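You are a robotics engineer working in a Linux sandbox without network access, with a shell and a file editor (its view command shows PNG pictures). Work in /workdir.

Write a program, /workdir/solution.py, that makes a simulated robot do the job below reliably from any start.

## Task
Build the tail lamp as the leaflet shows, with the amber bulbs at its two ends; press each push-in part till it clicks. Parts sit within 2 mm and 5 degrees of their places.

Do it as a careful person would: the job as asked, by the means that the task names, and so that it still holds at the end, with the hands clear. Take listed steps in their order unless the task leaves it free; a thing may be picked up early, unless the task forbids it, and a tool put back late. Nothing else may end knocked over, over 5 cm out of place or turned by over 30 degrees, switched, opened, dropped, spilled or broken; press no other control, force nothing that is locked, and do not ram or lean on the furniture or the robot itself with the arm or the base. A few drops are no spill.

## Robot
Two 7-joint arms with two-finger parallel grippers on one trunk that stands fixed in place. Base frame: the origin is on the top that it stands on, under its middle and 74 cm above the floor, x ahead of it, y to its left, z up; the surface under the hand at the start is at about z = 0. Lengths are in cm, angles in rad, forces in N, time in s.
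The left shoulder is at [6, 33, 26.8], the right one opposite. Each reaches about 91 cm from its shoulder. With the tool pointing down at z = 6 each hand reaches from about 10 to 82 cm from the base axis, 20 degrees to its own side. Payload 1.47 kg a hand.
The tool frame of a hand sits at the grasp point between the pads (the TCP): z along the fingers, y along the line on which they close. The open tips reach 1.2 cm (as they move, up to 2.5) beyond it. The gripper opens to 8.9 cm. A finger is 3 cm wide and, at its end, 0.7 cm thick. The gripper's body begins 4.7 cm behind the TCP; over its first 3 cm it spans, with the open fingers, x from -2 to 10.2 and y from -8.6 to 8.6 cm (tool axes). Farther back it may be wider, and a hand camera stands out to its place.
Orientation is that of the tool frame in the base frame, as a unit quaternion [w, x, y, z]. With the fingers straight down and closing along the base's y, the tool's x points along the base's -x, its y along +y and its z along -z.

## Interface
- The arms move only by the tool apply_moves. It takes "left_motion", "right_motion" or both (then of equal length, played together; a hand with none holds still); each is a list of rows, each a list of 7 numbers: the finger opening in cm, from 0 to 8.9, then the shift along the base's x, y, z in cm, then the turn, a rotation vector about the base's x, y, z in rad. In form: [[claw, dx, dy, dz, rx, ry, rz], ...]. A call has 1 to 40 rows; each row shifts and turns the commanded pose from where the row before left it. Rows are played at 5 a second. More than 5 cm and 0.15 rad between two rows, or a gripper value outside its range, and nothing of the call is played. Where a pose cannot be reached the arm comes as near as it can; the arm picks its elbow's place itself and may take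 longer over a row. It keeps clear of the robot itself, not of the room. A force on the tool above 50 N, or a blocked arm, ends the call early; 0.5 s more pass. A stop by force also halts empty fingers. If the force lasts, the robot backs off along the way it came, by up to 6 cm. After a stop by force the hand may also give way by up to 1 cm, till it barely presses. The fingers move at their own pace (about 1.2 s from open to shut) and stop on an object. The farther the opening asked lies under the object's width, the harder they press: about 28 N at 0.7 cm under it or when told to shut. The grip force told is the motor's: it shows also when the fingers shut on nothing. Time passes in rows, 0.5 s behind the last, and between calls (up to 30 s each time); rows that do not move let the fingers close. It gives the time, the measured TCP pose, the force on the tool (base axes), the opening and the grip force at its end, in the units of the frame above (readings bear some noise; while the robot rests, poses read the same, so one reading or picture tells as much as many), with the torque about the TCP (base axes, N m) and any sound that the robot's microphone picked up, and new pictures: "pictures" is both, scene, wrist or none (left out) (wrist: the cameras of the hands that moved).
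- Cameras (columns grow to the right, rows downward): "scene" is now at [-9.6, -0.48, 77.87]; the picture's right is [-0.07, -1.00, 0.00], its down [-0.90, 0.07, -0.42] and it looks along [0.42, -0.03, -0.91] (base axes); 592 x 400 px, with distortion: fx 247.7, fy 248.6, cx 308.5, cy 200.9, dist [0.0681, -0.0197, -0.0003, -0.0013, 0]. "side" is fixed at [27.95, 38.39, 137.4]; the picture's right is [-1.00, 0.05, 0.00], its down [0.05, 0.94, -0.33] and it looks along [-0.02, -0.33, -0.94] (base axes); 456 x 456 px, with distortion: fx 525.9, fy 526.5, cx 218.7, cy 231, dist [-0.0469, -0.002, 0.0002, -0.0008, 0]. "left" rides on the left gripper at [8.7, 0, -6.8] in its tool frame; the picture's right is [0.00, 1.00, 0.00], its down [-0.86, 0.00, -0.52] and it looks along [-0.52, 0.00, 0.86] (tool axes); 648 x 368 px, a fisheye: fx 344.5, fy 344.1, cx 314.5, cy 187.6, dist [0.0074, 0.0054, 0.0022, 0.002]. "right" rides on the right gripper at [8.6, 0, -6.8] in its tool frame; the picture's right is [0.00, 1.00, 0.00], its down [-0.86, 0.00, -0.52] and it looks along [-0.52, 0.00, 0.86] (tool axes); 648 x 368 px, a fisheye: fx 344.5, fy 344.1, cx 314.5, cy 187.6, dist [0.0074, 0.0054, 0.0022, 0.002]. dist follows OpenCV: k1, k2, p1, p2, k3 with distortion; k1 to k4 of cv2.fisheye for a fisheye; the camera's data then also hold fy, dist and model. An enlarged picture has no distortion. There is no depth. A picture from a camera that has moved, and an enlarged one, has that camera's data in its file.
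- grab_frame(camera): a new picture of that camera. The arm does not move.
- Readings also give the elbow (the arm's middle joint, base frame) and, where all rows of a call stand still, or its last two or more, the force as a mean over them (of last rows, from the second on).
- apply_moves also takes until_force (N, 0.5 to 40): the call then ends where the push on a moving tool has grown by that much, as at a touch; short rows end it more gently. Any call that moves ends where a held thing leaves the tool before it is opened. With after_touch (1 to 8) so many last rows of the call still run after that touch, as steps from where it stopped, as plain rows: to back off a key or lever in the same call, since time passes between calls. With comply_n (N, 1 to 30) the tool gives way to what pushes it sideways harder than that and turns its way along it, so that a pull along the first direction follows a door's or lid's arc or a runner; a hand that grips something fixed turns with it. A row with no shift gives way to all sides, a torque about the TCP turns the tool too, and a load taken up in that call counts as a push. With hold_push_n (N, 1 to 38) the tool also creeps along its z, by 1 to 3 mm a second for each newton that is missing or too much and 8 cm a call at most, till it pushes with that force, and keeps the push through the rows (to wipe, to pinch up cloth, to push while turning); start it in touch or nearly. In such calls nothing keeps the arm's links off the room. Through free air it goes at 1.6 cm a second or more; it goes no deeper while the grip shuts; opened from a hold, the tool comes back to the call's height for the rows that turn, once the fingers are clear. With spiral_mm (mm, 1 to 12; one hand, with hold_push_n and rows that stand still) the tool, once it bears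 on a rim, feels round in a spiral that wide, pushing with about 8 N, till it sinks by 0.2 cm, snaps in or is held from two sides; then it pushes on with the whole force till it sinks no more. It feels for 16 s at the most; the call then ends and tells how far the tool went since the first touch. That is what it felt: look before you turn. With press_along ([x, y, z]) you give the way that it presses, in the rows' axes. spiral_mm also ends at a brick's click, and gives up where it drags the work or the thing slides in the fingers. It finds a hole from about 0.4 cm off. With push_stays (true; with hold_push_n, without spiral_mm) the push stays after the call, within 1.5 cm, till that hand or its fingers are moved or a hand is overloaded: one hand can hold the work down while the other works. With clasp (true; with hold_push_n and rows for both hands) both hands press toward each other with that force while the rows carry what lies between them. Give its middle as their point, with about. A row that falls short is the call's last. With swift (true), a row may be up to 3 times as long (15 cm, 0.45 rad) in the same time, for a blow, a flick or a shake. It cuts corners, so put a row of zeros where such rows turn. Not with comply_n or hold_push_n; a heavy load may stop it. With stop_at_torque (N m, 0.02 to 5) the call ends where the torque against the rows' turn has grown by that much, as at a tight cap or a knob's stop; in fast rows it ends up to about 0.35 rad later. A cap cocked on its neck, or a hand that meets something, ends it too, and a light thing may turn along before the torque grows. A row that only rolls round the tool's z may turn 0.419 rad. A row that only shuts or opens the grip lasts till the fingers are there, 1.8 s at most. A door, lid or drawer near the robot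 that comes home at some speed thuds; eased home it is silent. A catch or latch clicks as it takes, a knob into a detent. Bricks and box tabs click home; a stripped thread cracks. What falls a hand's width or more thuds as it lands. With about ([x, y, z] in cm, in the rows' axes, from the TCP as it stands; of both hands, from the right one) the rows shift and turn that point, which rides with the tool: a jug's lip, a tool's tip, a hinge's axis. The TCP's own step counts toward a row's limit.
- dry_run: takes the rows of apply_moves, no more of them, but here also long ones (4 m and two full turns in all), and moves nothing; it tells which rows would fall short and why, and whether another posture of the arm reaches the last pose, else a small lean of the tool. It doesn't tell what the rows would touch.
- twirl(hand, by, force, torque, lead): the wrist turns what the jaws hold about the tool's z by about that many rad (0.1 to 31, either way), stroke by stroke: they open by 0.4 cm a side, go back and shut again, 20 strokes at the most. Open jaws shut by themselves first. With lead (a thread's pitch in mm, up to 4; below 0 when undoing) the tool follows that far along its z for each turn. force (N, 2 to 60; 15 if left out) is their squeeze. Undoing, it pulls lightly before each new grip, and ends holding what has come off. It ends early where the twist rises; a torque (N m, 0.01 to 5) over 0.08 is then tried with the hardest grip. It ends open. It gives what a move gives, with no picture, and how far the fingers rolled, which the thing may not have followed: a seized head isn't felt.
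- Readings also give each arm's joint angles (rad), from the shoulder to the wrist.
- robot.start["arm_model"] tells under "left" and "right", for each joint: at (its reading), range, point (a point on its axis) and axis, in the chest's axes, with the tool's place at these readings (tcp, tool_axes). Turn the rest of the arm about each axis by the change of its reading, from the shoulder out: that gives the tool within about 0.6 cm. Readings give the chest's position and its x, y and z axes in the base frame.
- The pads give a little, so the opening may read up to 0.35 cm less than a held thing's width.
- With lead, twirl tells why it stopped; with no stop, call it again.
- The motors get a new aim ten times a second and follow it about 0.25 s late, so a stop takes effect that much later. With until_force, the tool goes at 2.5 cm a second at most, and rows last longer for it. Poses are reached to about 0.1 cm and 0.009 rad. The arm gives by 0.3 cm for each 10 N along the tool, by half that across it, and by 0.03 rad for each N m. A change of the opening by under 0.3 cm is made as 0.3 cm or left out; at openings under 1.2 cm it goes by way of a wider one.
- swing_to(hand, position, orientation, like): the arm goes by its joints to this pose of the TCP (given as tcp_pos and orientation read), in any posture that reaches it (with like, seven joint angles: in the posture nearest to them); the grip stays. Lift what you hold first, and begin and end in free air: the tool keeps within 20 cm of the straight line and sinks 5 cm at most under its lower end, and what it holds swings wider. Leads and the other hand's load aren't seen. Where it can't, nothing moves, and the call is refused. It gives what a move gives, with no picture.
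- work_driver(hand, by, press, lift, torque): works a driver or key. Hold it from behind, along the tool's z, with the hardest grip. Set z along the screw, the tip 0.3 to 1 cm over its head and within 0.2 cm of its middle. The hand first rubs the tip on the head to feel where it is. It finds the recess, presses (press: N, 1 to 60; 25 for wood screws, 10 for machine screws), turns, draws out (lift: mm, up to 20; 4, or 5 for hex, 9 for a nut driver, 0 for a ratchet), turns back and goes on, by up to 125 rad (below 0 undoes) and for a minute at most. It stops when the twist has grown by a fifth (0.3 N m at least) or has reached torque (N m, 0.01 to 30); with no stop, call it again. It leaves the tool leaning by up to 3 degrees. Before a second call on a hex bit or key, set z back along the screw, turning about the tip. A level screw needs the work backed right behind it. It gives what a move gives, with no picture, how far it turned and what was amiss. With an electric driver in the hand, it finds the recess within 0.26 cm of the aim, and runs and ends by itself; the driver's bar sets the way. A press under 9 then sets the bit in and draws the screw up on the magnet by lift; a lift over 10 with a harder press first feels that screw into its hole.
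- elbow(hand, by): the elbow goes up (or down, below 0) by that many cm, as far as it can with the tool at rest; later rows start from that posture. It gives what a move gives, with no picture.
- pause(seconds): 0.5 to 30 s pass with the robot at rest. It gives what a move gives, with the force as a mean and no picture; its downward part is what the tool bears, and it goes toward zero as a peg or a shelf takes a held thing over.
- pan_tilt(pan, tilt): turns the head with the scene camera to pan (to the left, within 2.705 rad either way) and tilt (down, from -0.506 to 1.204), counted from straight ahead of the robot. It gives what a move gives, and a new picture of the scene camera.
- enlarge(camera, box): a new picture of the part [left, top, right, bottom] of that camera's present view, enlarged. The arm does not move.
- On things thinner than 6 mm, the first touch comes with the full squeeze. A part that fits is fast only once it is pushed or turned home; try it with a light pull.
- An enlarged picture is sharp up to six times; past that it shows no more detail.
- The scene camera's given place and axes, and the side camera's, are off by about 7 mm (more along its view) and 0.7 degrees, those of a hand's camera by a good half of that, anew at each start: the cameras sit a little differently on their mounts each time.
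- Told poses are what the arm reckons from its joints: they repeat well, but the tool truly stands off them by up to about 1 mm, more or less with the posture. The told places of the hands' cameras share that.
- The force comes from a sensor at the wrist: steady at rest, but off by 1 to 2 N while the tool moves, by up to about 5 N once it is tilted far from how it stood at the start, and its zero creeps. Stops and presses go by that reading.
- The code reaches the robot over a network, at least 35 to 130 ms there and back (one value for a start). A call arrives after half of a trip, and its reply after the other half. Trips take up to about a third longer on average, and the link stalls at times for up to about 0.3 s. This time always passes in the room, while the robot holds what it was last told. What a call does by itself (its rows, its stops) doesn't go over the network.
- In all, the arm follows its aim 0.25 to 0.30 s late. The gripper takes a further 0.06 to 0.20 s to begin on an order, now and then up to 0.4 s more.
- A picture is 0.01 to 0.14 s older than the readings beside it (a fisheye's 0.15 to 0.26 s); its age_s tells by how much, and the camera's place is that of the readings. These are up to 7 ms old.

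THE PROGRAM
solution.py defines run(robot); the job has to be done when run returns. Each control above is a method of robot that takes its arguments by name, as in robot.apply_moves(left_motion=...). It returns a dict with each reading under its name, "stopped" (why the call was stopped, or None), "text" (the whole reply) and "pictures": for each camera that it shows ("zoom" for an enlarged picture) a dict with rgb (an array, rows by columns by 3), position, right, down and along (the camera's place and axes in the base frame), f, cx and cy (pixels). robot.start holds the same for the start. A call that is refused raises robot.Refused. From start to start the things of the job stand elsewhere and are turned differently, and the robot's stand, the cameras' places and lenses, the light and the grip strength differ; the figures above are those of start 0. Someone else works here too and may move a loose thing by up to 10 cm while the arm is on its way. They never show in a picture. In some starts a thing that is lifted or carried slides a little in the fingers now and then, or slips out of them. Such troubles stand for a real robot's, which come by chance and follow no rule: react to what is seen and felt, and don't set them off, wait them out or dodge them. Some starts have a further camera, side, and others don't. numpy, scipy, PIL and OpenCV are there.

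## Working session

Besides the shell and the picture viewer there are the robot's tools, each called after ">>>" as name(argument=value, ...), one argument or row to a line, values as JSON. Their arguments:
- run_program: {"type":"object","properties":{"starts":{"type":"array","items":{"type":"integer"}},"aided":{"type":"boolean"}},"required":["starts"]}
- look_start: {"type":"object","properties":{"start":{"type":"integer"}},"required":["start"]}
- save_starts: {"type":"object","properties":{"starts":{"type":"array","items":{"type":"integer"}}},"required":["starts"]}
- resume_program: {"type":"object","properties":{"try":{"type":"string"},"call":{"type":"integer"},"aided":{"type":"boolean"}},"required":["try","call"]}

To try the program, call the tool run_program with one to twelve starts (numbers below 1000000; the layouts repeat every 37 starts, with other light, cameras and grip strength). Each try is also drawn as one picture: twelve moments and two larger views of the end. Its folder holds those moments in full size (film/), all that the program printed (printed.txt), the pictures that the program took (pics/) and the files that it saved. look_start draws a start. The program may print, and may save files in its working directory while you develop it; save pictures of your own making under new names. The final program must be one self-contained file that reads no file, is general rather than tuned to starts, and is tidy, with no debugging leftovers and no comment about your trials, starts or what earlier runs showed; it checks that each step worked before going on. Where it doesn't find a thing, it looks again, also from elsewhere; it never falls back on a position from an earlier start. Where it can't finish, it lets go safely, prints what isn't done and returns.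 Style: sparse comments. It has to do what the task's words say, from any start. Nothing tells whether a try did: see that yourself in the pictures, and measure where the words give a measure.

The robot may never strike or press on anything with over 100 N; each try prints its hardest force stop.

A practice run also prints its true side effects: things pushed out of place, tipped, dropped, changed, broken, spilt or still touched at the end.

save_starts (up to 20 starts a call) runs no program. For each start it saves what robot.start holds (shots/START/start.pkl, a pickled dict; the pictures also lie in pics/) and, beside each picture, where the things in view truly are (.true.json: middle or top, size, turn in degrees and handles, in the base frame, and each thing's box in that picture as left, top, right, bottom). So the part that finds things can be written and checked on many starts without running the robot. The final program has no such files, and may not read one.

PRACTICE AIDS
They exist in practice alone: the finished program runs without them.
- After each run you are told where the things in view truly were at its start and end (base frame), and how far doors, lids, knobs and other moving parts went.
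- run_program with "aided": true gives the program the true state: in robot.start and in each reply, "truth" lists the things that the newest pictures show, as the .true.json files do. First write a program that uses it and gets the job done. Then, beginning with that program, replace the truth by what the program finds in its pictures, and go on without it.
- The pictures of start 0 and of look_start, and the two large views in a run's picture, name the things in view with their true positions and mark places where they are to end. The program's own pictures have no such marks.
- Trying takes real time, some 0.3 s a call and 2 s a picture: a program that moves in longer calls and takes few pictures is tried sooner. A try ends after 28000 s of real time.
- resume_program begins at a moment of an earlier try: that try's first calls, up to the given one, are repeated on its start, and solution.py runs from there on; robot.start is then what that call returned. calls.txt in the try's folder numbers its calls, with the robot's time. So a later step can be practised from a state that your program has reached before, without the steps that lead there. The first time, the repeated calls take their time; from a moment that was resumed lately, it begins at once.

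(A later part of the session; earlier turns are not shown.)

```bash
cd /workdir && cat src/g_cell.py src/d_parts.py src/d_find.py
```

```text
# ---------------------------------------------------------------- looking

ZONES = {"left": np.array([33.0, 31, 1]), "right": np.array([33.0, -29, 1])}
ELSEWHERE = [np.array([x, y, 1.0]) for y in (0, 16, -16, 44, -42) for x in (22, 46)]


class Cell:
    """The robot, and what it knows of the table."""

    def __init__(self, robot):
        self.robot, self.state = robot, robot.start
        self.room, self.random = Room(), np.random.default_rng(0)
        self.arms = {side: Arm(self, side) for side in SHOULDER}
        self.housing, self.fixtures = pose(), []
        self.loose, self.fitted, self.phantoms = [], [], []
        self.relief, self.fixed = np.zeros(CELLS, np.float32), np.zeros(CELLS, np.float32)
        self.last_seen = {}

    def call(self, name, **arguments):
        self.state = {**self.state, "heard": None, "stopped": None, **getattr(self.robot, name)(**arguments)}
        for arm in self.arms.values():
            if arm.part and (arm.width < (arm.claw + arm.span) / 2 - 0.05 or arm.read("grip_force") < 1):
                kind, arm.part = arm.part.kind, None
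                self.last_seen[kind] = arm.tool[:3, 3] * (1, 1, 0) + Z
                raise Trouble(f"the {kind.name} slipped out")
        return self.state

    @property
    def parts(self):
        return self.loose + [Part(p.kind, self.housing @ p.pose) for p in self.fitted]

    @property
    def floor(self):
        """The height over which the hands may travel."""
        return 0.7 + max([6.0] + [move(p.pose, p.kind.shape.corners)[:, 2].max() for p in self.parts])

    def terrain(self, *without):
        things = [(HOUSING, self.housing)] + [p.thing for p in self.parts if p not in without]
        return Terrain(stamp(np.maximum(self.relief, self.fixed), things))

    def use(self, side):
        self.arms[side].other.park()
        return self.arms[side]

    def picture(self, arm, target, radius):
        lens = self.robot.start["pictures"][arm.side]
        seen = move(inv(arm.tool @ CAMERA @ arm.mount), target)
        size = np.array(lens["rgb"].shape[1::-1])
        half = np.clip(lens["f"] * radius / norm(seen), size[1] / 12, size[1] / 2)
        middle = np.array([lens["cx"], lens["cy"]]) + lens["f"] * np.arctan2(norm(seen[:2]), seen[2]) * unit(seen[:2])
        middle = np.clip(middle, half, size - half)
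        picture = self.call("enlarge", camera=arm.side, box=np.r_[middle - half, middle + half].tolist())["pictures"]["zoom"]
        arm.offset = arm.offset + picture["position"] - (arm.tool @ CAMERA)[:3, 3]
        fingers = (finger_shape(arm.width), arm.tool)
        return View(picture, arm.mount, arm.white).without([fingers], 0.1 if arm.mount[0, 3] else 0.8).without(self.fixtures, 0.3)

    def look_round(self, arm, target, distance, count, radius, slant=0.0, without=()):
        arm.rise()
        if not arm.part:
            arm.grip(OPEN)
        views = []
        for q in Planner(arm, self.terrain(*without)).viewpoints(target, distance, count, slant=slant):
            try:
                arm.swing(q)
            except NoWay:
                continue
            self.call("pause", seconds=0.5)
            views.append(self.picture(arm, target, radius))
        if len(views) < 2:
            raise Trouble("there is no good view of a place")
        return views

    def get_bearings(self):
        """Finds the room and the housing from the head, then sets each hand's camera right against the housing."""
        for arm in sorted(self.arms.values(), key=lambda a: -a.tool[1, 3] * SHOULDER[a.side][1]):
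            arm.park()
        lens = self.robot.start["pictures"]["scene"]
        middle = View(lens).project(np.array([36.0, 0, 0]))
        size = np.array(lens["rgb"].shape[1::-1])
        boxes = (np.r_[0, 0, size], np.r_[middle - 0.22 * size, middle + 0.22 * size].clip(0, np.r_[size, size]))
        pictures = [self.call("enlarge", camera="scene", box=box.tolist())["pictures"]["zoom"] for box in boxes]
        whole, near = (View(picture, white=balance([View(pictures[1])])) for picture in pictures)
        measure_room(self.room, whole, near)
        rough = self.housing = spot_housing(near, (33, 0), (17, 17), np.arange(0, TAU, 0.04))
        if rough is None:
            raise Trouble("the housing is not in sight")
        for side in ("right", "left"):
            arm = self.use(side)
            arm.mount, arm.white = np.eye(4), np.zeros(3)
            views = self.look_round(arm, move(self.housing, 3 * Z), 29, 4, 99)
            found = calibrate(views, self.housing)
            if found is None:
                raise Trouble("the housing is not where it was")
            arm.white, (arm.mount, self.housing) = balance(views), found
        dx, dy = self.housing[:2, 3] - rough[:2, 3]
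        self.room.right, self.room.back = self.room.right + dy, self.room.back + dx
        self.room.leaflet = shifted(self.room.leaflet, (dx - 0.3, dy, 0))
        self.fixtures = fixtures(self.room)
        stamp(self.fixed, self.fixtures)

    def missing(self, kind):
        return len(kind.seats) - sum(p.kind is kind for p in self.parts) - sum(a.part.kind is kind for a in self.arms.values() if a.part)

    def free_places(self, places, kind, known):
        room = self.room
        return [p for p in places if room.gap(p + Z, 0) > 0.5 and room.gap_to_robot(p, 0, kind.side) > 0 and p[1] < room.left - 1
                and not any(o.kind is kind and norm(o.middle - p) < 1.5 for o in self.phantoms)
                and not any(s.depth(move(inv(o.pose), p[None]))[0] > -0.2 for o in known for s in o.kind.shape.solids)]

    def survey(self, middle, distance, kinds, over_housing=False):
        """Looks at a stretch of the table: forgets the parts that have gone from it, and finds those that are missing."""
        views = self.look_round(self.use("left" if middle[1] > 0 else "right"), middle, distance, 4, 99)
        bare = [view.without([(HOUSING, self.housing)], 0.3) for view in views]
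        for part in list(self.loose):
            if sum(view.sees(view.project(part.middle)) for view in bare) > 2 and settle(bare, part.kind, part.pose, False).score < 0.25:
                self.loose.remove(part)
        half = 0.63 * distance
        for kind in PLAINEST_FIRST:
            n, seen, known = self.missing(kind), views if over_housing else bare, self.parts
            if n > 0 and kind in kinds:
                places = blobs(seen, kind, middle[:2], (half, half), n + 25, 9.0 if over_housing else 4.4)
                found = find(seen, kind, self.free_places(places, kind, known)[:n + 7], known)
                self.loose += [part for part in found if part.score > 0.2][:n]
        carve(self.relief, [view.without([p.thing for p in self.parts], 0.1) for view in bare], middle, half)

    def search(self, kind):
        """Looks for a part that is missing, first where it was last."""
        last = self.last_seen.get(kind, ZONES[kind.side])
        places = [(last, 30), (ZONES[kind.side], 40)] + [(p, 32) for p in sorted(ELSEWHERE, key=lambda p: norm(p - last))]
        for middle, distance in places:
            self.survey(middle, distance, LEAFLET_ORDER, norm(middle - self.housing[:3, 3]) < 22)
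            if any(p.kind is kind for p in self.loose):
                return
        self.phantoms.clear()
        raise Trouble(f"no {kind.name} is in sight")

    def inspect(self, part):
        """Measures a part, and what stands round it, from close by."""
        kind, place = part.kind, part.middle
        arm = self.use(kind.side if abs(place[1]) < 12 or place[1] * SHOULDER[kind.side][1] > 0 else self.arms[kind.side].other.side)
        radius = kind.shape.radius + 4
        views = self.look_round(arm, place, 15 + radius, 3, radius, 0.4 if kind is RELAY else 0.0, [part])
        others = [p for p in self.parts if p is not part]
        found = find(views, kind, [place], others, [part.pose])
        if not found or found[0].score < 0.3:
            places = blobs(views, kind, place[:2], (5, 5), 3, place[2] + 2)
            found = sorted(found + find(views, kind, self.free_places(places, kind, others), others), key=lambda p: -p.score)
        if not found or found[0].score < 0.22:
            self.loose.remove(part)
            self.phantoms.append(part)
            self.last_seen.setdefault(kind, place)
            raise Trouble(f"the {kind.name} is not where it was")
        part.pose = found[0].pose
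        if kind.marks:
            best_twin(views, part)
        for other in self.loose:
            if other is not part and norm(other.middle - part.middle) < radius:
                again = settle(views, other.kind, other.pose, False)
                other.pose = again.pose if again.score > 0.45 else other.pose
        things = [(HOUSING, self.housing)] + [p.thing for p in self.parts]
        carve(self.relief, [view.without(things, 0.08) for view in views], part.middle, radius)
        return arm, views

    def refind_housing(self, arm):
        views = self.look_round(arm, move(self.housing, 2 * Z), 36, 3, 99)
        if arm.part:
            views = [view.without([(arm.part.kind.shape, view.told @ inv(CAMERA) @ arm.part.pose)], 0.3) for view in views]
        starts = [self.housing] + [spot_plate(view, self.housing)[1] for view in views]
        T, score = max((refit_housing(views, T, 3 * Z) for T in starts), key=lambda f: f[1])
        if score < 0.2:
            raise Trouble("the housing is not in sight")
        self.housing = flat_on_table(T)


# ---------------------------------------------------------------- the parts (origin: the middle of the foot; z up when fitted)

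class Kind:
    """One sort of part.

    colours and marks are shapes, each with the cue that it shows: the first find the part, the second tell
    its twins apart (poses with one outline). body is what the fingers take: half sizes along x and y (one
    radius if round), bottom and top. entry is the height of the foot where it meets the mouth of its seat."""

    def __init__(self, name, side, shape, colours, body, seats, entry, marks=(), twins=(), rests=(0,), squeeze=0.8, pitch=0.0):
        self.name, self.side, self.shape, self.colours, self.marks, self.twins = name, side, shape, colours, list(marks), twins
        self.half, self.low, self.top = np.resize(body[:-2], 2), body[-2], body[-1]
        self.round = len(body) == 3
        self.seats, self.entry = [pose(seat) for seat in seats], entry
        self.rests, self.squeeze, self.pitch = rests, squeeze, pitch
        self.height = shape.corners[:, 2].max()
        self.looks = colours + [(shape, None)]
        self.swell = 0.012 / self.half.min()


def spins(n):
    return [pose(R=turn(Z * yaw)) for yaw in np.arange(n) * TAU / 2 / n]


def cup_kind():
    bowl, rim = lathe((1.5, 0), (2.41, 0.9), (2.41, 1.8)), lathe((2.41, 1.77), (2.41, 1.8))
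    shape = Shape([bowl], [ring(2.41, 1.8), ring(2.28, 1.8), ring(1.27, 0.3)], clear=1)
    return Kind("reflector cup", "left", shape, [(Shape([bowl]), grey), (Shape([rim], hidden=[bowl - 0.05 * Z]), grey)],
                (2.41, 0.9, 1.8), [(x, 0, FLOOR) for x in SOCKETS], 3.8, rests=(0, 0.7, 1.25))


def bulb_kind(name, cue, wedge, r, top, filament, seats, entry):
    neck = wedge[2]
    dome = [(r * np.cos(a), top - 0.83 * r * (1 - np.sin(a))) for a in np.linspace(0, 1.5, 7)]
    bulb, base = lathe((0.81 * r, neck), (r, neck + 0.43 * r), *dome, n=32), block(*wedge[:2], 0, neck)
    (x0, z0), (x1, z1), (_, z2) = filament
    thread = wire([(x0, 0, z0), (x1, 0, z1), (0, 0, z2), (-x1, 0, z1), (-x0, 0, z0)], 0.025)
    stub = lathe((wedge[0] * 0.7, 0), (wedge[0] * 0.7, neck), n=12)
    colours = [(Shape([bulb, stub] if cue is glass else [bulb]), cue)]
    marks = [(Shape([base]), light), (Shape(thread, clear=4), shade)]
    return Kind(name, "left", Shape([bulb], hidden=[base], clear=2), colours, (r, neck + 0.43 * r, top - 0.83 * r),
                seats, entry, marks, spins(36), rests=(TAU / 4,))


def lens_kind(name, cue, hx, hy, top, ribs, seats):
    r = 0.3
    box = np.vstack([oblong(hx - inset, hy - inset, z, r=r + 0.02 - inset) for inset, z in
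                     ((0.1, 0), (0, 0.2), (0, top - r), (0.09, top - 0.09), (r, top))])
    bars = [block(0.15, hy - 0.55, top - 0.4, top - 0.3, x) for x in (np.arange(ribs) - (ribs - 1) / 2) * 0.6]
    size, middle = np.array([hx, hy, top / 2]), pose((0, 0, top / 2))
    turns = [R for R in Rotation.create_group("O").as_matrix() if np.abs(np.abs(R) @ size - size).max() < 0.35]
    twins = [middle @ pose(R=R) @ inv(middle) for R in turns if R[:, 0].sum() > 0]
    return Kind(name, "right", Shape([box]), [(Shape([box]), cue)], (hx, hy, 0.2, top - r), seats, RIM,
                [(Shape(bars, clear=ribs), light)], twins, rests=(0, TAU / 4))


def reflector_kind():
    pin, disc = lathe((0.3, 0), (0.35, 0.1), (0.35, 1.0), n=16), lathe((1.57, 1.0), (1.57, 1.72))
    face = lathe((1.49, 1.72), (1.49, 1.8), (0.7, 1.88))
    colours = [(Shape([face], hidden=[disc, pin]), red), (Shape([disc, pin], hidden=[face]), black)]
    return Kind("round reflector", "right", Shape([disc, face, pin]), colours, (1.57, 1.0, 1.72),
                [(s * PIN_X, LEDGE_Y, 1.85) for s in (-1, 1)], FLOOR, rests=(0.6, 1.25))


def stud_kind(name, cue, stem, neck, head, top, bore, bevel, foot, entry, rests, squeeze):
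    solids = [lathe((head - bevel, neck), (head, neck + bevel), (head, top - bevel), (head - bevel, top), n=32),
              lathe((stem - 0.06, 0), (stem, 0.08), (stem, neck), n=24)]
    shape = Shape(solids, [ring(head - bevel / 2, top), ring(bore, top), ring(bore, 0)])
    return Kind(name, "left", shape, [(Shape(solids), cue)], (head, neck + bevel, top - bevel),
                [(s * TAB_X, 0, foot) for s in (-1, 1)], entry, rests=rests, squeeze=squeeze)


def relay_kind():
    base, can = lathe((1.46, 1.0), (1.46, 1.55)), lathe((1.4, 1.55), (1.4, 4.22), (1.27, 4.35))
    blades = [block(0.06, 0.3, 0, 1.0, x) for x in (-0.6, 0.6)]
    colours = [(Shape([can], hidden=[base]), blue), (Shape([base], hidden=[can]), black)]
    return Kind("relay", "right", Shape([can, base], [ring(1.3, 4.35)], blades), colours, (1.4, 1.55, 4.22),
                [(0, RELAY_Y, 2.3)], 3.29, [(Shape(blades, hidden=[base, can]), brass)], spins(36), (TAU / 4,), pitch=-0.55)


LARGE = ((0.68, 0.24, 0.9), 0.975, 3.76, ((0.21, 0.9), (0.38, 2.45), (0, 2.65)))
SMALL = ((0.42, 0.17, 0.7), 0.555, 2.48, ((0.12, 0.7), (0.21, 1.65), (0, 1.78)))
CUP, REFLECTOR, RELAY = cup_kind(), reflector_kind(), relay_kind()
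AMBER = bulb_kind("amber bulb", amber, *LARGE, [(x, 0, 2.9) for x in SOCKETS[::3]], 3.8)
CLEAR = bulb_kind("clear bulb", glass, *LARGE, [(x, 0, 2.9) for x in SOCKETS[1:3]], 3.8)
SMALL_BULB = bulb_kind("small bulb", glass, *SMALL, [(0, LEDGE_Y, 2.9)], 3.6)
INDICATOR = lens_kind("indicator lens", grey, 2.9, 2.9, 4.5, 8, [(x, 0, 2.85) for x in SOCKETS[::3]])
RED_LENS = lens_kind("red lens", red, 5.7, 2.9, 4.5, 17, [(0, 0, 2.85)])
SMALL_LENS = lens_kind("small lens", grey, 2.1, 1.29, 3.2, 5, [(0, LEDGE_Y, 2.85)])
GROMMET = stud_kind("grommet", black, 0.625, 0.92, 1.03, 1.85, 0.48, 0.1, 1.45, TAB_TOP, (0, 1.3), 0.4)
COLLAR = stud_kind("steel collar", zinc, 0.4, 1.7, 0.79, 2.24, 0.28, 0.02, 1.6, 3.3, (1.33,), 0.8)
LEAFLET_ORDER = (CUP, AMBER, CLEAR, SMALL_BULB, INDICATOR, RED_LENS, SMALL_LENS, REFLECTOR, GROMMET, COLLAR, RELAY)
PLAINEST_FIRST = (RED_LENS, RELAY, AMBER, CUP, REFLECTOR, COLLAR, GROMMET, INDICATOR, SMALL_LENS, CLEAR, SMALL_BULB)


class Part:
    def __init__(self, kind, T, score=1.0):
        self.kind, self.pose, self.score, self.tries = kind, T, score, 0

    @property
    def middle(self):
        return move(self.pose, self.kind.shape.middle)

    @property
    def thing(self):
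        return self.kind.shape, self.pose

    def overlaps(self, other):
        return any(s.depth(move(inv(a.pose), b.middle[None]))[0] > -0.6 * min(b.kind.half.min(), 1.0)
                   for a, b in ((self, other), (other, self)) for s in a.kind.shape.solids)


# ---------------------------------------------------------------- finding parts

def attitudes(kind):
    """Turns that sample every way in which the kind can lie."""
    found = []
    for slope in np.radians((0, 20, 40, 60, 76, 90, 110, 135, 160, 180) if kind.round else (0, 14, 35, 62, 90)):
        n = max(1, int((20 if kind.round else 18) * np.sin(slope) ** 0.7))
        for bearing in np.arange(n) * TAU / n:
            lean = turn(slope * np.array([np.cos(bearing), np.sin(bearing), 0]))
            yaws = [0] if kind.round else np.arange(12) * TAU / 24
            found += [lean @ turn(Z * yaw) for yaw in yaws]
    return np.array(found)


def blobs(views, kind, middle, half, count, top=4.4):
    """Places at which the views agree on a patch of the kind's colour and size."""
    size = min(kind.half.mean(), 2.5)
    step, found = max(0.2, size / 5), []
    for z in np.arange(0.5 * size, top, max(0.5, size / 2)):
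        shown = []
        for view in views:
            plans = [plan_of(view, view.map(cue), middle, half, z, step) for _, cue in kind.colours]
            grid, _, seen = plans[0]
            plan, weight = np.max([p[1] for p in plans], axis=0) * seen, seen.astype(np.float32)
            inner, outer = (blur(plan, s * size / step) / (blur(weight, s * size / step) + 0.02) for s in (0.45, 1.3))
            shown.append(np.where(seen, np.sqrt(np.maximum(inner - outer, 0)), np.nan))
        score = (np.nansum(shown, 0) / (np.isfinite(shown).sum(0) + 0.7)).astype(np.float32)
        peaks = (score >= cv2.dilate(score, np.ones((5, 5)))) & (score > 0.1)
        found += zip(score[peaks], map(tuple, grid[peaks]))
    places = []
    for _, place in sorted(found, reverse=True):
        if len(places) < count and all(norm(np.subtract(place, p) * (1, 1, 0.4)) > 1.1 * size + 0.3 for p in places):
            places.append(place)
    return np.array(places).reshape(-1, 3)


def band(images):
    n = images.shape[-1]
    fine, wide = (np.exp(-0.5 * (np.subtract.outer(np.arange(n), np.arange(n)) / s) ** 2, dtype=np.float32) for s in (0.9, 3.0))
    fine, wide = fine / fine.sum(1, keepdims=True), wide / wide.sum(1, keepdims=True)
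    return fine @ images @ fine.T - wide @ images @ wide.T


def likeness(view, kind, turns, place, offsets):
    """How well the view's colours match the kind, for each turn of it and each offset of its middle from place."""
    size, slack, fill = 40, 10, 13
    zoom = fill / kind.shape.radius / view.scale(place)
    origin = view.project(place)
    ticks = (np.arange(size + 2 * slack) - (size - 1) / 2 - slack) / zoom
    pixels = origin + np.stack(np.meshgrid(ticks, ticks), -1)
    seen = view.sees(pixels).astype(np.float32)
    share = seen[20:-20, 20:-20].mean()
    if share < 0.5:
        return 0, 0
    match, energy = 0, 1e-6
    for shape, cue in kind.colours:
        patch = sample(blur(view.map(cue), 0.4 / zoom) if zoom < 0.7 else view.map(cue), pixels)
        patch = band(np.where(seen > 0, patch, np.median(patch[seen > 0]))) * seen
        masks = np.zeros((len(turns), size, size), np.uint8)
        spots = [place + np.einsum("nij,kj->nki", turns, s.corners - kind.shape.middle) for s in shape.solids]
        clouds = [(view.project(p) - origin) * zoom * 0.97 + (size - 1) / 2 for p in spots]
        far = np.argsort([-norm(p.mean(1) - view.eye) for p in spots], axis=0)
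        for n, mask in enumerate(masks):
            for k in far[:, n]:
                paint(mask, [clouds[k][n]], int(shape.solids[k].drawn))
        masks = band(masks.astype(np.float32)).reshape(len(turns), -1)
        windows = np.lib.stride_tricks.sliding_window_view(patch, (size, size)).reshape(-1, size * size)
        match, energy = match + masks @ windows.T, energy + (masks ** 2).sum(1)
    i, j = np.round((view.project(place + offsets) - origin) * zoom).astype(int).clip(-slack, slack).T + slack
    return (match / np.sqrt(energy * np.median(energy))[:, None])[:, j * (2 * slack + 1) + i], share


def guesses(views, kind, place, count):
    """The likeliest poses of a part of this kind near that place."""
    turns, r = attitudes(kind), kind.shape.radius
    steps = np.linspace(-0.54, 0.54, 13) * r
    offsets = np.stack(np.meshgrid(steps, steps, steps[::2] * 1.3), -1).reshape(-1, 3)
    found = [likeness(view, kind, turns, place, offsets) for view in views]
    if sum(share for _, share in found) < min(1.5, 0.7 * len(views)):
        return []
    score = sum(np.tanh(1.3 * s) for s, _ in found) / (sum(share for _, share in found) + 0.3)
    bottom = (turns[:, 2] @ (kind.shape.corners - kind.shape.middle).T).min(1)[:, None] + place[2] + offsets[:, 2]
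    score = score * ramp(bottom, -0.5 - 0.2 * r, -0.2) * (1 + 0.02 * turns[:, 2, 2:])
    chosen = []
    for n in np.argsort(-score.max(1)):
        if all(turns[n, :, 2] @ T[:3, 2] < 0.85 for _, T in chosen):
            chosen.append((score[n].max(), pose(place + offsets[score[n].argmax()] - turns[n] @ kind.shape.middle, turns[n])))
            if len(chosen) == count:
                break
    return [(s, T) for s, T in chosen if s > 0.75 * chosen[0][0]]


def coarseness(views, T):
    """The width of a pixel at the part, in cm."""
    return 1 / np.mean([view.scale(T[:3, 3]) for view in views])


def settle(views, kind, T, rough=True):
    """Fits a part to the views, and tells how well its outline shows there."""
    r, pixel = kind.shape.radius, coarseness(views, T)
    spin = 1e-4 if kind.round else 0.2
    if rough:
        T = fit(views, kind.colours, T, (0.3 * r,) * 3 + (0.25, 0.25, spin), (0.14 * r + 2 * pixel, 0.08 * r + 2 * pixel, 0.04 * r + 2 * pixel))
    T = fit(views, kind.looks, T, (0.2, 0.2, 0.2, 0.1, 0.1, spin / 2), (0.06 + 1.5 * pixel, 0.03 + 1.5 * pixel), swell=kind.swell)
    sunk = ramp(move(T, kind.shape.corners)[:, 2].min(), -0.7, -0.3)
    return Part(kind, T, sunk * agreement(views, kind.looks, T, 0.04 + pixel))


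def best_twin(views, part):
    """Of the poses with one outline, takes the one at which the ribs, the wedge or the blades show."""
    kind, within = part.kind, 0.02 + coarseness(views, part.pose)
    poses = [part.pose @ twin for twin in kind.twins]
    if not kind.round:
        poses = [fit(views, kind.colours, T, (0.2, 0.2, 0.2, 0.03, 0.03, 0.03), (0.3, 0.15)) for T in poses]
        poses = [fit(views, kind.colours + kind.marks, T, (0.1, 0.1, 0.1, 0.02, 0.02, 0.02), (0.15, 0.1)) for T in poses]
    scores = np.array([sum(agreement(views, [mark], T, within) for mark in kind.marks) for T in poses])
    if kind.round:
        scores = np.convolve(np.r_[scores[-1], scores, scores[0]], (0.25, 0.5, 0.25), "valid")
    else:
        scores += [0.04 * T[2, 2] for T in poses]
    part.pose, part.scores = poses[scores.argmax()], scores
    return scores.max() - np.median(scores)


def find(views, kind, places, known, hints=()):
    """Parts of this kind at these places that are none of the known ones, the clearest first."""
    starts = [g for place in places for g in guesses(views, kind, place, 3)]
    best = max([s for s, _ in starts], default=0)
    parts = []
    for s, T in starts + [(0.95 * best, T) for T in hints]:
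        if s > max(0.4 * best, 0.08) and not any(Part(kind, T).overlaps(other) for other in known):
            parts.append(settle(views, kind, T))
            parts[-1].raw = (s, parts[-1].score)
            parts[-1].score *= np.sqrt(s)
    found = []
    for part in sorted(parts, key=lambda p: -p.score):
        if not any(part.overlaps(other) for other in known + found):
            found.append(part)
    return found


def find_held(view, tool, part, contact, thorough):
    """Fits a part whose pose is kept in the tool's frame; it can only have slid along the pads or turned between them."""
    kind, about = part.kind, tool @ pose(contact)

    def attempt(T, loose, reaches):
        spread = (0.1 * loose, 0.08, 0.1 * loose ** 2, 0.015, 0.05 * loose, 0.015)
        if loose > 1:
            T = fit([view], kind.colours, T, spread, reaches, about, kind.swell)
        T = fit([view], kind.looks, T, spread, reaches[-2:], about, kind.swell)
        return agreement([view], kind.looks, T), T

    score, T = attempt(tool @ part.pose, 1, (0.15, 0.07) if thorough else (0.07, 0.05))
    slid = [attempt(tool @ part.pose, 2, (0.5, 0.3, 0.15, 0.07))]
    if max(score, slid[0][0]) < 0.75 * part.score:
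        slid += [attempt(nudged(about, np.array([0, 0, z, 0, pitch, 0])) @ inv(about) @ tool @ part.pose, 2, (0.4, 0.25, 0.12, 0.07))
                 for z in (0, 0.6) for pitch in (0, -0.35, 0.35, -0.8, 0.8)]
    better = max(slid, key=lambda s: s[0])
    if better[0] > score + 0.08:
        score, T = better
    found = Part(kind, T, score)
    if kind.round and kind.marks and thorough:
        best_twin([view], found)
        found.pose = fit([view], kind.marks, found.pose, (0.01, 0.01, 0.01, 0.005, 0.005, 0.05), (0.06, 0.04))
    found.pose = inv(tool) @ found.pose
    return found
```

```bash
cd /workdir && cat dev/trace.py && wc runs/015_start12/log.txt && cut -c1-200 runs/015_start12/log.txt | grep -v "^ *[0-9]* *apply_moves" | head -120
```

```text
# ---- development trace (never part of the final program)
import os, sys, pickle, time, traceback, builtins
cv2.setNumThreads(1)
np.set_printoptions(precision=2, suppress=True, linewidth=200)
_LOG = None; _N = [0]; _PICS = []; _T0 = time.time(); _ALL = []
def _log(*a):
    builtins.print(*a, file=_LOG, flush=True)
def print(*a):
    _log('##', *a); _ALL.append(f'{_N[0]}:' + ' '.join(map(str, a)).replace('Trying again: ', ''))
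def _p(T): return f'{T[:3,3]} t{np.degrees(tilt(T)):.0f} y{np.degrees(heading(T)):.0f}'
def _fmt(x):
    if isinstance(x, Part): return f'<{x.kind.name} {x.middle} t{np.degrees(tilt(x.pose)):.0f} y{np.degrees(heading(x.pose)):.0f} s{x.score:.2f}>'
    if isinstance(x, Kind): return x.name
    if isinstance(x, Arm): return x.side
    if isinstance(x, View): return f'V{getattr(x,"n","")}'
    if isinstance(x, np.ndarray): return '{' + _p(x) + '}' if x.shape == (4, 4) else str(x) if x.size < 8 else f'array{x.shape}'
    if isinstance(x, (list, tuple)): return '[' + ' '.join(_fmt(y) for y in x[:5]) + ']'
    if isinstance(x, float): return f'{x:.2f}'
    return str(x)[:40]
_call = Cell.call
def _traced(self, name, **k):
    _N[0] += 1
    try: return _call(self, name, **k)
    except self.robot.Refused as e:
        _log(f'  {_N[0]} {name} REFUSED', str(e)[:200]); raise
    finally:
        side = k.get('hand') or ('left' if 'left_motion' in k else 'right' if 'right_motion' in k else None)
        if side:
            a = self.arms[side]; s = self.state
            o = ' '.join(f'{x}={y}' for x, y in k.items() if x in ('until_force', 'hold_push_n', 'spiral_mm'))
            d = np.sum(k[side + '_motion'], 0)[1:4] if name == 'apply_moves' else ''
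            _log(f'  {_N[0]} {name[:5]} {side[0]} {d} {o} -> {a.tool[:3,3]} t{np.degrees(np.arccos(min(1,-a.tool[2,2]))):.0f} F{a.read("force")} w{a.width:.2f} g{a.read("grip_force"):.0f}', 'HEARD ' + str(s['heard']) if s['heard'] else '', 'STOP ' + s['stopped'].split(':', 1)[-1][:70] if s['stopped'] else '', s.get(f'the {side} tool went since the first touch', '') if 'spiral_mm' in k else '')
        if name == 'enlarge':
            _PICS.append(dict(n=_N[0], cam=k['camera'], tag='', pic={x: y for x, y in self.state['pictures']['zoom'].items() if x != 'rgb'}, truth=self.state.get('truth')))
Cell.call = _traced
_picture = Cell.picture
def _tpicture(self, arm, target, radius):
    v = _picture(self, arm, target, radius); v.n = len(_PICS) - 1
    _PICS[-1].update(tag=sys._getframe(1).f_code.co_name + '/' + sys._getframe(2).f_code.co_name, mount=arm.mount, white=arm.white, tool=arm.tool, width=arm.width, housing=self.housing, leaflet=(self.room.leaflet, self.room.half),
                     held=arm.part and (arm.part.kind.name, arm.part.pose, arm.part.score), fits=[])
    return v
Cell.picture = _tpicture
def _wrap(owner, name, after=None):
    f = getattr(owner, name) if owner else globals()[name]
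    def g(*a, **k):
        args = ' '.join(_fmt(x) for x in (a[1:] if owner else a)); t = time.process_time()
        if owner in (Job, Cell): _log(f'> {name} {args}')
        r = f(*a, **k)
        extra = after(a, r) if after else ''
        if r is not None or extra or owner not in (Job, Cell): _log(f'< {name}', '' if owner in (Job, Cell) else args, '=', _fmt(r), extra or '', f'{time.process_time() - t:.1f}s')
        return r
    setattr(owner, name, g) if owner else globals().__setitem__(name, g)
def _inspected(a, r):
    for v in r[1]: _PICS[v.n]['fits'].append((a[1].kind.name, a[1].pose))
    return _fmt(a[1])
def _surveyed(a, r):
    for p in _PICS[-4:]: p['fits'] = [(q.kind.name, q.pose) for q in a[0].loose]
    return '\n   ' + '\n   '.join(_fmt(p) for p in a[0].loose)
def _held(a, r):
    _PICS[a[0].n]['fits'].append((r.kind.name, a[1] @ r.pose)); d = r.pose @ inv(a[2].pose)
    return f'moved {r.middle - a[2].middle} {rotvec(d[:3,:3])}'
def _housed(a, r):
    for v in a[0]: _PICS[v.n]['fits'].append(('housing', r[0]))
    return f'moved {move(r[0], a[2]) - move(a[1], a[2])} {difference(a[1], r[0])[5]:.3f}'
for _n in ('pick', 'insert', 'press', 'restage', 'make_room', 'put_aside', 'work_on', 'sits', 'set_down'): _wrap(Job, _n)
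_wrap(Cell, 'inspect', _inspected); _wrap(Cell, 'survey', _surveyed); _wrap(Cell, 'search'); _wrap(Cell, 'refind_housing')
_wrap(Planner, 'direct', lambda a, r: r and f'pitch {np.degrees(np.arcsin(-r[1][2,0])):.0f} tip {r[1][:3,3] + r[1][:3,2] * fingertip(r[2])} pick tilt {np.degrees(np.arccos(min(1,-(a[1].pose @ r[1])[2,2]))):.0f}')
_wrap(None, 'find', lambda a, r: ' '.join(f'{p.raw[0]:.2f}/{p.raw[1]:.2f}' for p in r[:6])); _wrap(None, 'find_held', _held); _wrap(None, 'refit_housing', _housed); _wrap(None, 'best_twin')
_wrap(None, 'calibrate', lambda a, r: r and f'{difference(np.eye(4), r[0])} agree {[round(agreement([v], [(HOUSING, None)], r[1]), 2) for v in a[0]]}')
_run = run
def run(robot):
    global _LOG
    _LOG = open('log.txt', 'w')
    try: _run(robot)
    except Exception:
        _log(traceback.format_exc()); _ALL.append(traceback.format_exc()[-700:])
    finally:
        pickle.dump(_PICS, open('log.pkl', 'wb'))
        builtins.print(f'{_N[0]} calls {len(_PICS)} pics {time.time() - _T0:.0f}s cpu {time.process_time():.0f}s |', ' '.join(_ALL)[-1100:])
  1158  21806 117357 runs/015_start12/log.txt
  1 swing r   -> [ 32.96 -27.96  29.97] t0 F[-0.2  0.   0. ] w8.88 g0   
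  2 swing l   -> [33.07 30.89 30.07] t0 F[-0.1  0.2  0.1] w8.88 g0   
  5 swing r   -> [26.06  0.23 21.09] t0 F[-0.1 -0.4  0. ] w8.88 g0   
  8 swing r   -> [32.45  6.56 20.98] t0 F[ 0.1 -0.3  0. ] w8.88 g0   
  11 swing r   -> [38.74  0.16 20.98] t0 F[ 0.   0.2 -0.1] w8.88 g0   
  14 swing r   -> [32.35 -6.19 21.01] t0 F[-0.4  0.1 -0.4] w8.88 g0   
< calibrate [V2 V3 V4 V5] {[32.4  0.2  0. ] t0 y-83} = [{[ 0.06 -0.23 -0.35] t1 y0} {[32.57  0.06 -0.  ] t0 y-83}] [ 0.06 -0.23 -0.35  0.01  0.    0.  ] agree [np.float64(0.81), np.float64(0.81), np.f
  17 swing r   -> [ 32.96 -27.97  30.  ] t0 F[-0.3  0.2 -0.2] w8.88 g0   
  18 swing l   -> [26.28  0.1  21.08] t0 F[-0.1 -0.1  0.3] w8.88 g0   
  21 swing l   -> [32.63 -6.19 21.02] t0 F[-0.1  0.  -0.2] w8.88 g0   
  24 swing l   -> [38.12  3.23 21.04] t0 F[-0.1  0.   0.1] w8.88 g0   
  27 swing l   -> [29.36 10.47 18.74] t17 F[0.  0.3 0.3] w8.88 g0   
< calibrate [V6 V7 V8 V9] {[32.57  0.06 -0.  ] t0 y-83} = [{[0.26 0.29 0.2 ] t1 y-0} {[32.59  0.18 -0.  ] t0 y-83}] [ 0.26  0.29  0.2   0.    0.01 -0.  ] agree [np.float64(0.65), np.float64(0.62), np.
> survey [ 33. -29.   1.] 40 [indicator lens red lens small lens round reflector relay]
  30 swing l   -> [32.98 31.01 30.05] t0 F[0.2 0.  0.1] w8.88 g0   
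  31 swing r   -> [ 32.99 -41.11  28.42] t0 F[-0.1  0.   0.1] w8.88 g0   
  34 swing r   -> [ 45.03 -28.95  28.45] t0 F[-0.2  0.4 -0.2] w8.88 g0   
  37 swing r   -> [ 33.01 -16.97  28.46] t0 F[-0.3 -0.4 -0.1] w8.88 g0   
  40 swing r   -> [ 20.96 -28.98  28.45] t0 F[-0.1  0.  -0.4] w8.88 g0   
< find [V10 V11 V12 V13] red lens [[ 24.8  -34.7    1.25] [ 49.8 -34.7   2.5] [ 52.8  -27.7    3.75] [ 24.3  -41.7    1.25] [ 57.8  -34.7    1.25]] [] = [<red lens [ 52.21 -31.5    3.11] t1 y67 s0.54>
< find [V10 V11 V12 V13] relay [[ 30.76 -42.72   4.2 ] [ 25.44 -41.32   2.1 ] [ 24.88 -32.36   1.4 ] [ 26.84 -19.2    0.7 ] [ 31.32 -24.52   0.7 ]] [<red lens [ 52.21 -31.5    3.11] t1 y67 s0.54>] = [
< find [V10 V11 V12 V13] round reflector [[ 25.07 -34.42   1.57] [ 24.44 -41.64   0.79] [ 33.23 -42.27   1.57] [ 26.64 -19.03   0.79] [ 31.66 -30.65   0.79]] [<red lens [ 52.21 -31.5    3.11] t1 y67 s
< find [V10 V11 V12 V13] indicator lens [[ 51.8 -42.7   2.5] [ 39.8  -40.7    3.75] [ 41.3  -23.2    3.75] [ 57.8  -33.2    3.75] [ 27.8  -37.7    1.25]] [<red lens [ 52.21 -31.5    3.11] t1 y67 s0.54
< find [V10 V11 V12 V13] small lens [[ 51.53 -42.67   3.39] [ 57.97 -31.15   4.24] [ 55.94 -34.2    4.24] [ 28.14 -36.57   1.7 ] [ 27.12 -40.3    0.85]] [<red lens [ 52.21 -31.5    3.11] t1 y67 s0.54>
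< survey  = None 
   <red lens [ 52.21 -31.5    3.11] t1 y67 s0.54>
   <relay [ 30.84 -42.62   2.18] t1 y0 s0.61>
   <round reflector [ 24.85 -34.52   0.98] t3 y-0 s0.54>
   <round reflector [ 24.66 -41.69   1.39] t56 y-9 s0.48>
   <indicator lens [ 40.14 -39.52   3.16] t1 y41 s0.45>
   <indicator lens [ 40.17 -24.43   3.11] t1 y1 s0.43>
   <small lens [ 51.57 -42.88   2.15] t19 y90 s0.56> 11.4s
> survey [33. 31.  1.] 40 [reflector cup amber bulb clear bulb small bulb grommet]
  43 swing r   -> [ 32.98 -27.96  29.97] t0 F[-0.5  0.1 -0.2] w8.88 g0   
  44 swing l   -> [32.93 43.06 28.39] t0 F[-0.1  0.3  0.3] w8.88 g0   
  47 swing l   -> [52.59 40.43 21.59] t31 F[-0.7  0.5  0.3] w8.88 g0   
  50 swing l   -> [43.37 24.96 28.4 ] t0 F[0.1 0.1 0. ] w8.88 g0   
  53 swing l   -> [26.91 20.56 28.45] t0 F[0.4 0.1 0. ] w8.88 g0   
< find [V14 V15 V16 V17] amber bulb [[25.4  23.8   3.99] [33.8  28.6   3.99] [24.8  23.6   0.49] [33.6  29.4   0.49] [33.   27.4   0.49]] [<red lens [ 52.21 -31.5    3.11] t1 y67 s0.54> <relay [ 30.84
< find [V14 V15 V16 V17] reflector cup [[39.61 41.47  3.62] [47.81 24.6   3.62] [47.81 38.58  3.62] [30.94 34.24  2.41] [31.9  42.91  2.41]] [<red lens [ 52.21 -31.5    3.11] t1 y67 s0.54> <relay [ 30
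< find [V14 V15 V16 V17] steel collar [[37.2 32.8  2.9] [37.  27.2  2.9] [40.8 23.6  1.9] [19.4 33.2  0.9] [26.4 43.   1.4]] [<red lens [ 52.21 -31.5    3.11] t1 y67 s0.54> <relay [ 30.84 -42.62   2.1
< find [V14 V15 V16 V17] grommet [[26.34 43.29  1.03] [18.92 33.4   1.54] [28.81 27.84  1.03] [28.81 22.9   1.03] [42.   40.61  1.54]] [<red lens [ 52.21 -31.5    3.11] t1 y67 s0.54> <relay [ 30.84 -4
< find [V14 V15 V16 V17] clear bulb [[31.8  43.    3.49] [30.6  34.4   3.99] [40.8  23.8   2.99] [49.4  37.6   2.99] [49.2  31.2   3.49]] [<red lens [ 52.21 -31.5    3.11] t1 y67 s0.54> <relay [ 30.84
< find [V14 V15 V16 V17] small bulb [[40.8  23.6   3.28] [49.4  37.6   3.28] [49.2  31.4   3.78] [48.   40.    3.28]] [<red lens [ 52.21 -31.5    3.11] t1 y67 s0.54> <relay [ 30.84 -42.62   2.18] t1 y
< survey  = None 
   <red lens [ 52.21 -31.5    3.11] t1 y67 s0.54>
   <relay [ 30.84 -42.62   2.18] t1 y0 s0.61>
   <round reflector [ 24.85 -34.52   0.98] t3 y-0 s0.54>
   <round reflector [ 24.66 -41.69   1.39] t56 y-9 s0.48>
   <indicator lens [ 40.14 -39.52   3.16] t1 y41 s0.45>
   <indicator lens [ 40.17 -24.43   3.11] t1 y1 s0.43>
   <small lens [ 51.57 -42.88   2.15] t19 y90 s0.56>
   <amber bulb [33.77 28.71  3.  ] t2 y-0 s0.58>
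   <amber bulb [25.29 23.84  2.8 ] t3 y-0 s0.55>
   <reflector cup [39.44 41.76  1.96] t4 y-0 s0.53>
   <reflector cup [47.59 24.03  1.9 ] t5 y0 s0.52>
   <reflector cup [47.88 31.3   1.91] t4 y0 s0.49>
   <reflector cup [47.9  38.28  1.9 ] t2 y0 s0.46>
   <steel collar [37.3  32.82  2.13] t3 y0 s0.56>
   <steel collar [37.   27.16  2.11] t4 y-0 s0.56>
   <grommet [25.86 43.18  0.95] t68 y-0 s0.43>
   <grommet [19.18 33.44  1.08] t2 y-0 s0.40>
   <clear bulb [31.72 43.05  1.96] t1 y-0 s0.52>
   <clear bulb [30.85 34.49  2.83] t2 y-0 s0.50>
   <small bulb [40.83 23.7   2.37] t1 y0 s0.55> 9.0s
> work_on reflector cup {[-9.36  0.    2.8 ] t0 y0}
> inspect <reflector cup [39.44 41.76  1.96] t4 y-0 s0.53>
  56 swing l   -> [38.17 39.56 13.63] t0 F[ 0.3  0.5 -0.3] w8.88 g0   
  59 swing l   -> [41.96 41.73 13.63] t0 F[-0.2  0.5 -0.3] w8.88 g0   
  62 swing l   -> [38.17 43.9  13.63] t0 F[0.3 0.1 0.6] w8.88 g0   
< find [V18 V19 V20] reflector cup [[39.44 41.76  1.96]] [<red lens [ 52.21 -31.5    3.11] t1 y67 s0.54> <relay [ 30.84 -42.62   2.18] t1 y0 s0.61> <round reflector [ 24.85 -34.52   0.98] t3 y-0 s0.54
< inspect  = [left [V18 V19 V20]] <reflector cup [39.36 41.68  1.83] t1 y0 s0.53> 0.8s
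> sits <reflector cup [39.36 41.68  1.83] t1 y0 s0.53> {[-9.36  0.    2.8 ] t0 y0} [V18 V19 V20]
< sits  = False  0.0s
< direct <reflector cup [39.36 41.68  1.83] t1 y0 s0.53> {[31.43  9.47  2.8 ] t0 y-83} = [0.92 {[ 0.  -0.   3.1] t180 y-63} 4.82 {[31.43  9.47  2.8 ] t0 y161}] pitch -0 tip [ 0.  -0.   0.8] pick tilt 
> pick left <reflector cup [39.36 41.68  1.83] t1 y0 s0.53> {[ 0.  -0.   3.1] t180 y-63} 4.82
  65 apply l [0. 0. 0.]  -> [38.2  43.88 13.62] t0 F[0.  0.1 0.1] w5.48 g0   
  66 swing l   -> [39.32 41.66  9.82] t1 F[0.  0.3 0. ] w5.48 g0   
  67 apply l [ 0.06 -0.   -3.74] until_force=5 -> [39.46 41.7   6.05] t1 F[-0.3  0.5 -0.1] w5.48 g0   
  68 apply l [-0.08 -0.04  0.  ] until_force=8 -> [39.38 41.58  6.04] t1 F[-0.1  0.4  0.1] w5.48 g0   
  69 apply l [-0.    0.08  0.01] until_force=8 -> [39.36 41.66  6.04] t1 F[ 0.   0.5 -0.1] w5.48 g0   
  70 apply l [ 0.    0.   -2.01] until_force=3 -> [39.39 41.66  4.08] t1 F[-0.2  0.2  0. ] w5.48 g0   
  71 apply l [0. 0. 0.]  -> [39.38 41.65  4.08] t1 F[-0.1  0.3  0.4] w4.80 g28   
  72 apply l [0.  0.  1.2]  -> [39.39 41.66  5.25] t1 F[ 0.2  0.4 -0.1] w4.80 g27   
  73 apply l [0.   0.   5.23]  -> [39.37 41.65 10.6 ] t1 F[0.2 0.4 0.2] w4.80 g27   
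  74 swing l   -> [49.89  6.15 10.83] t0 F[ 0.   0.1 -0.5] w4.80 g27   
< find_held V21 {[49.89  6.22 10.84] t180 y-60} <reflector cup [-0.01 -0.    2.25] t180 y-63 s0.70> [-0.01  0.    1.8 ] True = <reflector cup [0.13 0.02 2.16] t179 y-63 s0.78> moved [ 0.14  0.02 -0.09
> insert left {[-9.36  0.    2.8 ] t0 y0}
  77 swing l   -> [31.35  9.43 10.34] t1 F[0.2 0.3 0.2] w4.80 g28   
  78 apply l [ 0.01 -0.04 -2.77] until_force=5 -> [31.35  9.34  7.62] t1 F[ 0.1  0.5 -0.2] w4.80 g28   
< find_held V22 {[31.31  9.31  7.59] t179 y63} <reflector cup [0.13 0.02 2.16] t179 y-63 s0.78> [0.13 0.   1.71] False = <reflector cup [0.17 0.02 2.13] t179 y-63 s0.63> moved [ 0.03  0.   -0.03] [-0.
< refit_housing [V22] {[32.59  0.18 -0.  ] t0 y-83} [-9.36  0.    2.8 ] = [{[32.63  0.18  0.08] t0 y-83} 0.73] moved [ 0.06 -0.    0.07] -0.002 0.1s
  80 apply l [0.09 0.04 0.02] until_force=8 -> [31.44  9.32  7.61] t1 F[ 0.3 -0.1 -0.5] w4.80 g27   
  81 apply l [-0.04  0.03 -0.  ] until_force=8 -> [31.43  9.32  7.6 ] t1 F[ 0.2  0.5 -0.5] w4.80 g27   
  82 apply l [-0.03  0.03  0.01] until_force=8 -> [31.33  9.4   7.57] t1 F[-0.1  0.1 -0.4] w4.80 g28   
  83 apply l [ 0.   0.  -2.2] until_force=3 -> [31.34  9.36  5.98] t1 F[ 0.4 -0.1  0.4] w4.80 g27  STOP  the force on the tool changed by as much as was asked; the commanded  
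  84 apply l [0. 0. 0.] hold_push_n=4 -> [31.37  9.33  5.98] t1 F[-0.5  0.6  3.2] w4.80 g27   
  85 apply l [0. 0. 0.]  -> [31.32  9.37  5.85] t1 F[ 0.5  0.4 -0.3] w5.40 g0   
  86 apply l [0.   0.   3.99]  -> [31.35  9.44  9.87] t1 F[ 0.2  0.2 -0.2] w5.40 g0   
< insert  = False  0.3s
< work_on  = False  1.5s
> work_on reflector cup {[-9.36  0.    2.8 ] t0 y0}
> inspect <reflector cup [31.49  9.47  3.7 ] t0 y-83 s1.00>
  87 apply l [0. 0. 0.]  -> [31.35  9.43  9.86] t1 F[ 0.2  0.2 -0.1] w8.88 g0   
  88 swing l   -> [32.72 11.63 15.39] t0 F[ 0.5  0.7 -0.3] w8.88 g0   
  91 swing l   -> [32.76  7.29 15.39] t0 F[0.2 0.3 0.2] w8.88 g0   
  94 swing l   -> [28.93  9.52 15.41] t0 F[-0.3  0.4  0.1] w8.88 g0   
< find [V23 V24 V25] reflector cup [[31.49  9.47  3.7 ]] [<red lens [ 52.21 -31.5    3.11] t1 y67 s0.54> <relay [ 30.84 -42.62   2.18] t1 y0 s0.61> <round reflector [ 24.85 -34.52   0.98] t3 y-0 s0.54
< inspect  = [left [V23 V24 V25]] <reflector cup [31.39  9.39  3.76] t1 y0 s1.00> 0.8s
> sits <reflector cup [31.39  9.39  3.76] t1 y0 s1.00> {[-9.36  0.    2.8 ] t0 y0} [V23 V24 V25]
< refit_housing [V23 V24 V25] {[32.63  0.18  0.  ] t0 y-83} [-9.36  0.    2.8 ] = [{[32.61  0.09  0.06] t0 y-83} 0.78] moved [-0.04 -0.09  0.05] 0.002 0.2s
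< sits  = True  0.2s
< work_on  = True  1.0s
> work_on reflector cup {[-2.77  0.    2.8 ] t0 y0}
> inspect <reflector cup [47.59 24.03  1.9 ] t5 y0 s0.52>
  97 swing l   -> [45.17 24.06 13.6 ] t0 F[0.  0.2 0. ] w8.88 g0   
  100 swing l   -> [48.8  21.83 13.55] t0 F[ 0.4 -0.3 -0.3] w8.88 g0   
  103 swing l   -> [48.83 26.17 13.56] t0 F[0.2 0.6 0. ] w8.88 g0   
< find [V26 V27 V28] reflector cup [[47.59 24.03  1.9 ]] [<red lens [ 52.21 -31.5    3.11] t1 y67 s0.54> <relay [ 30.84 -42.62   2.18] t1 y0 s0.61> <round reflector [ 24.85 -34.52   0.98] t3 y-0 s0.54
< inspect  = [left [V26 V27 V28]] <reflector cup [47.5  23.97  1.81] t0 y0 s0.52> 0.6s
```

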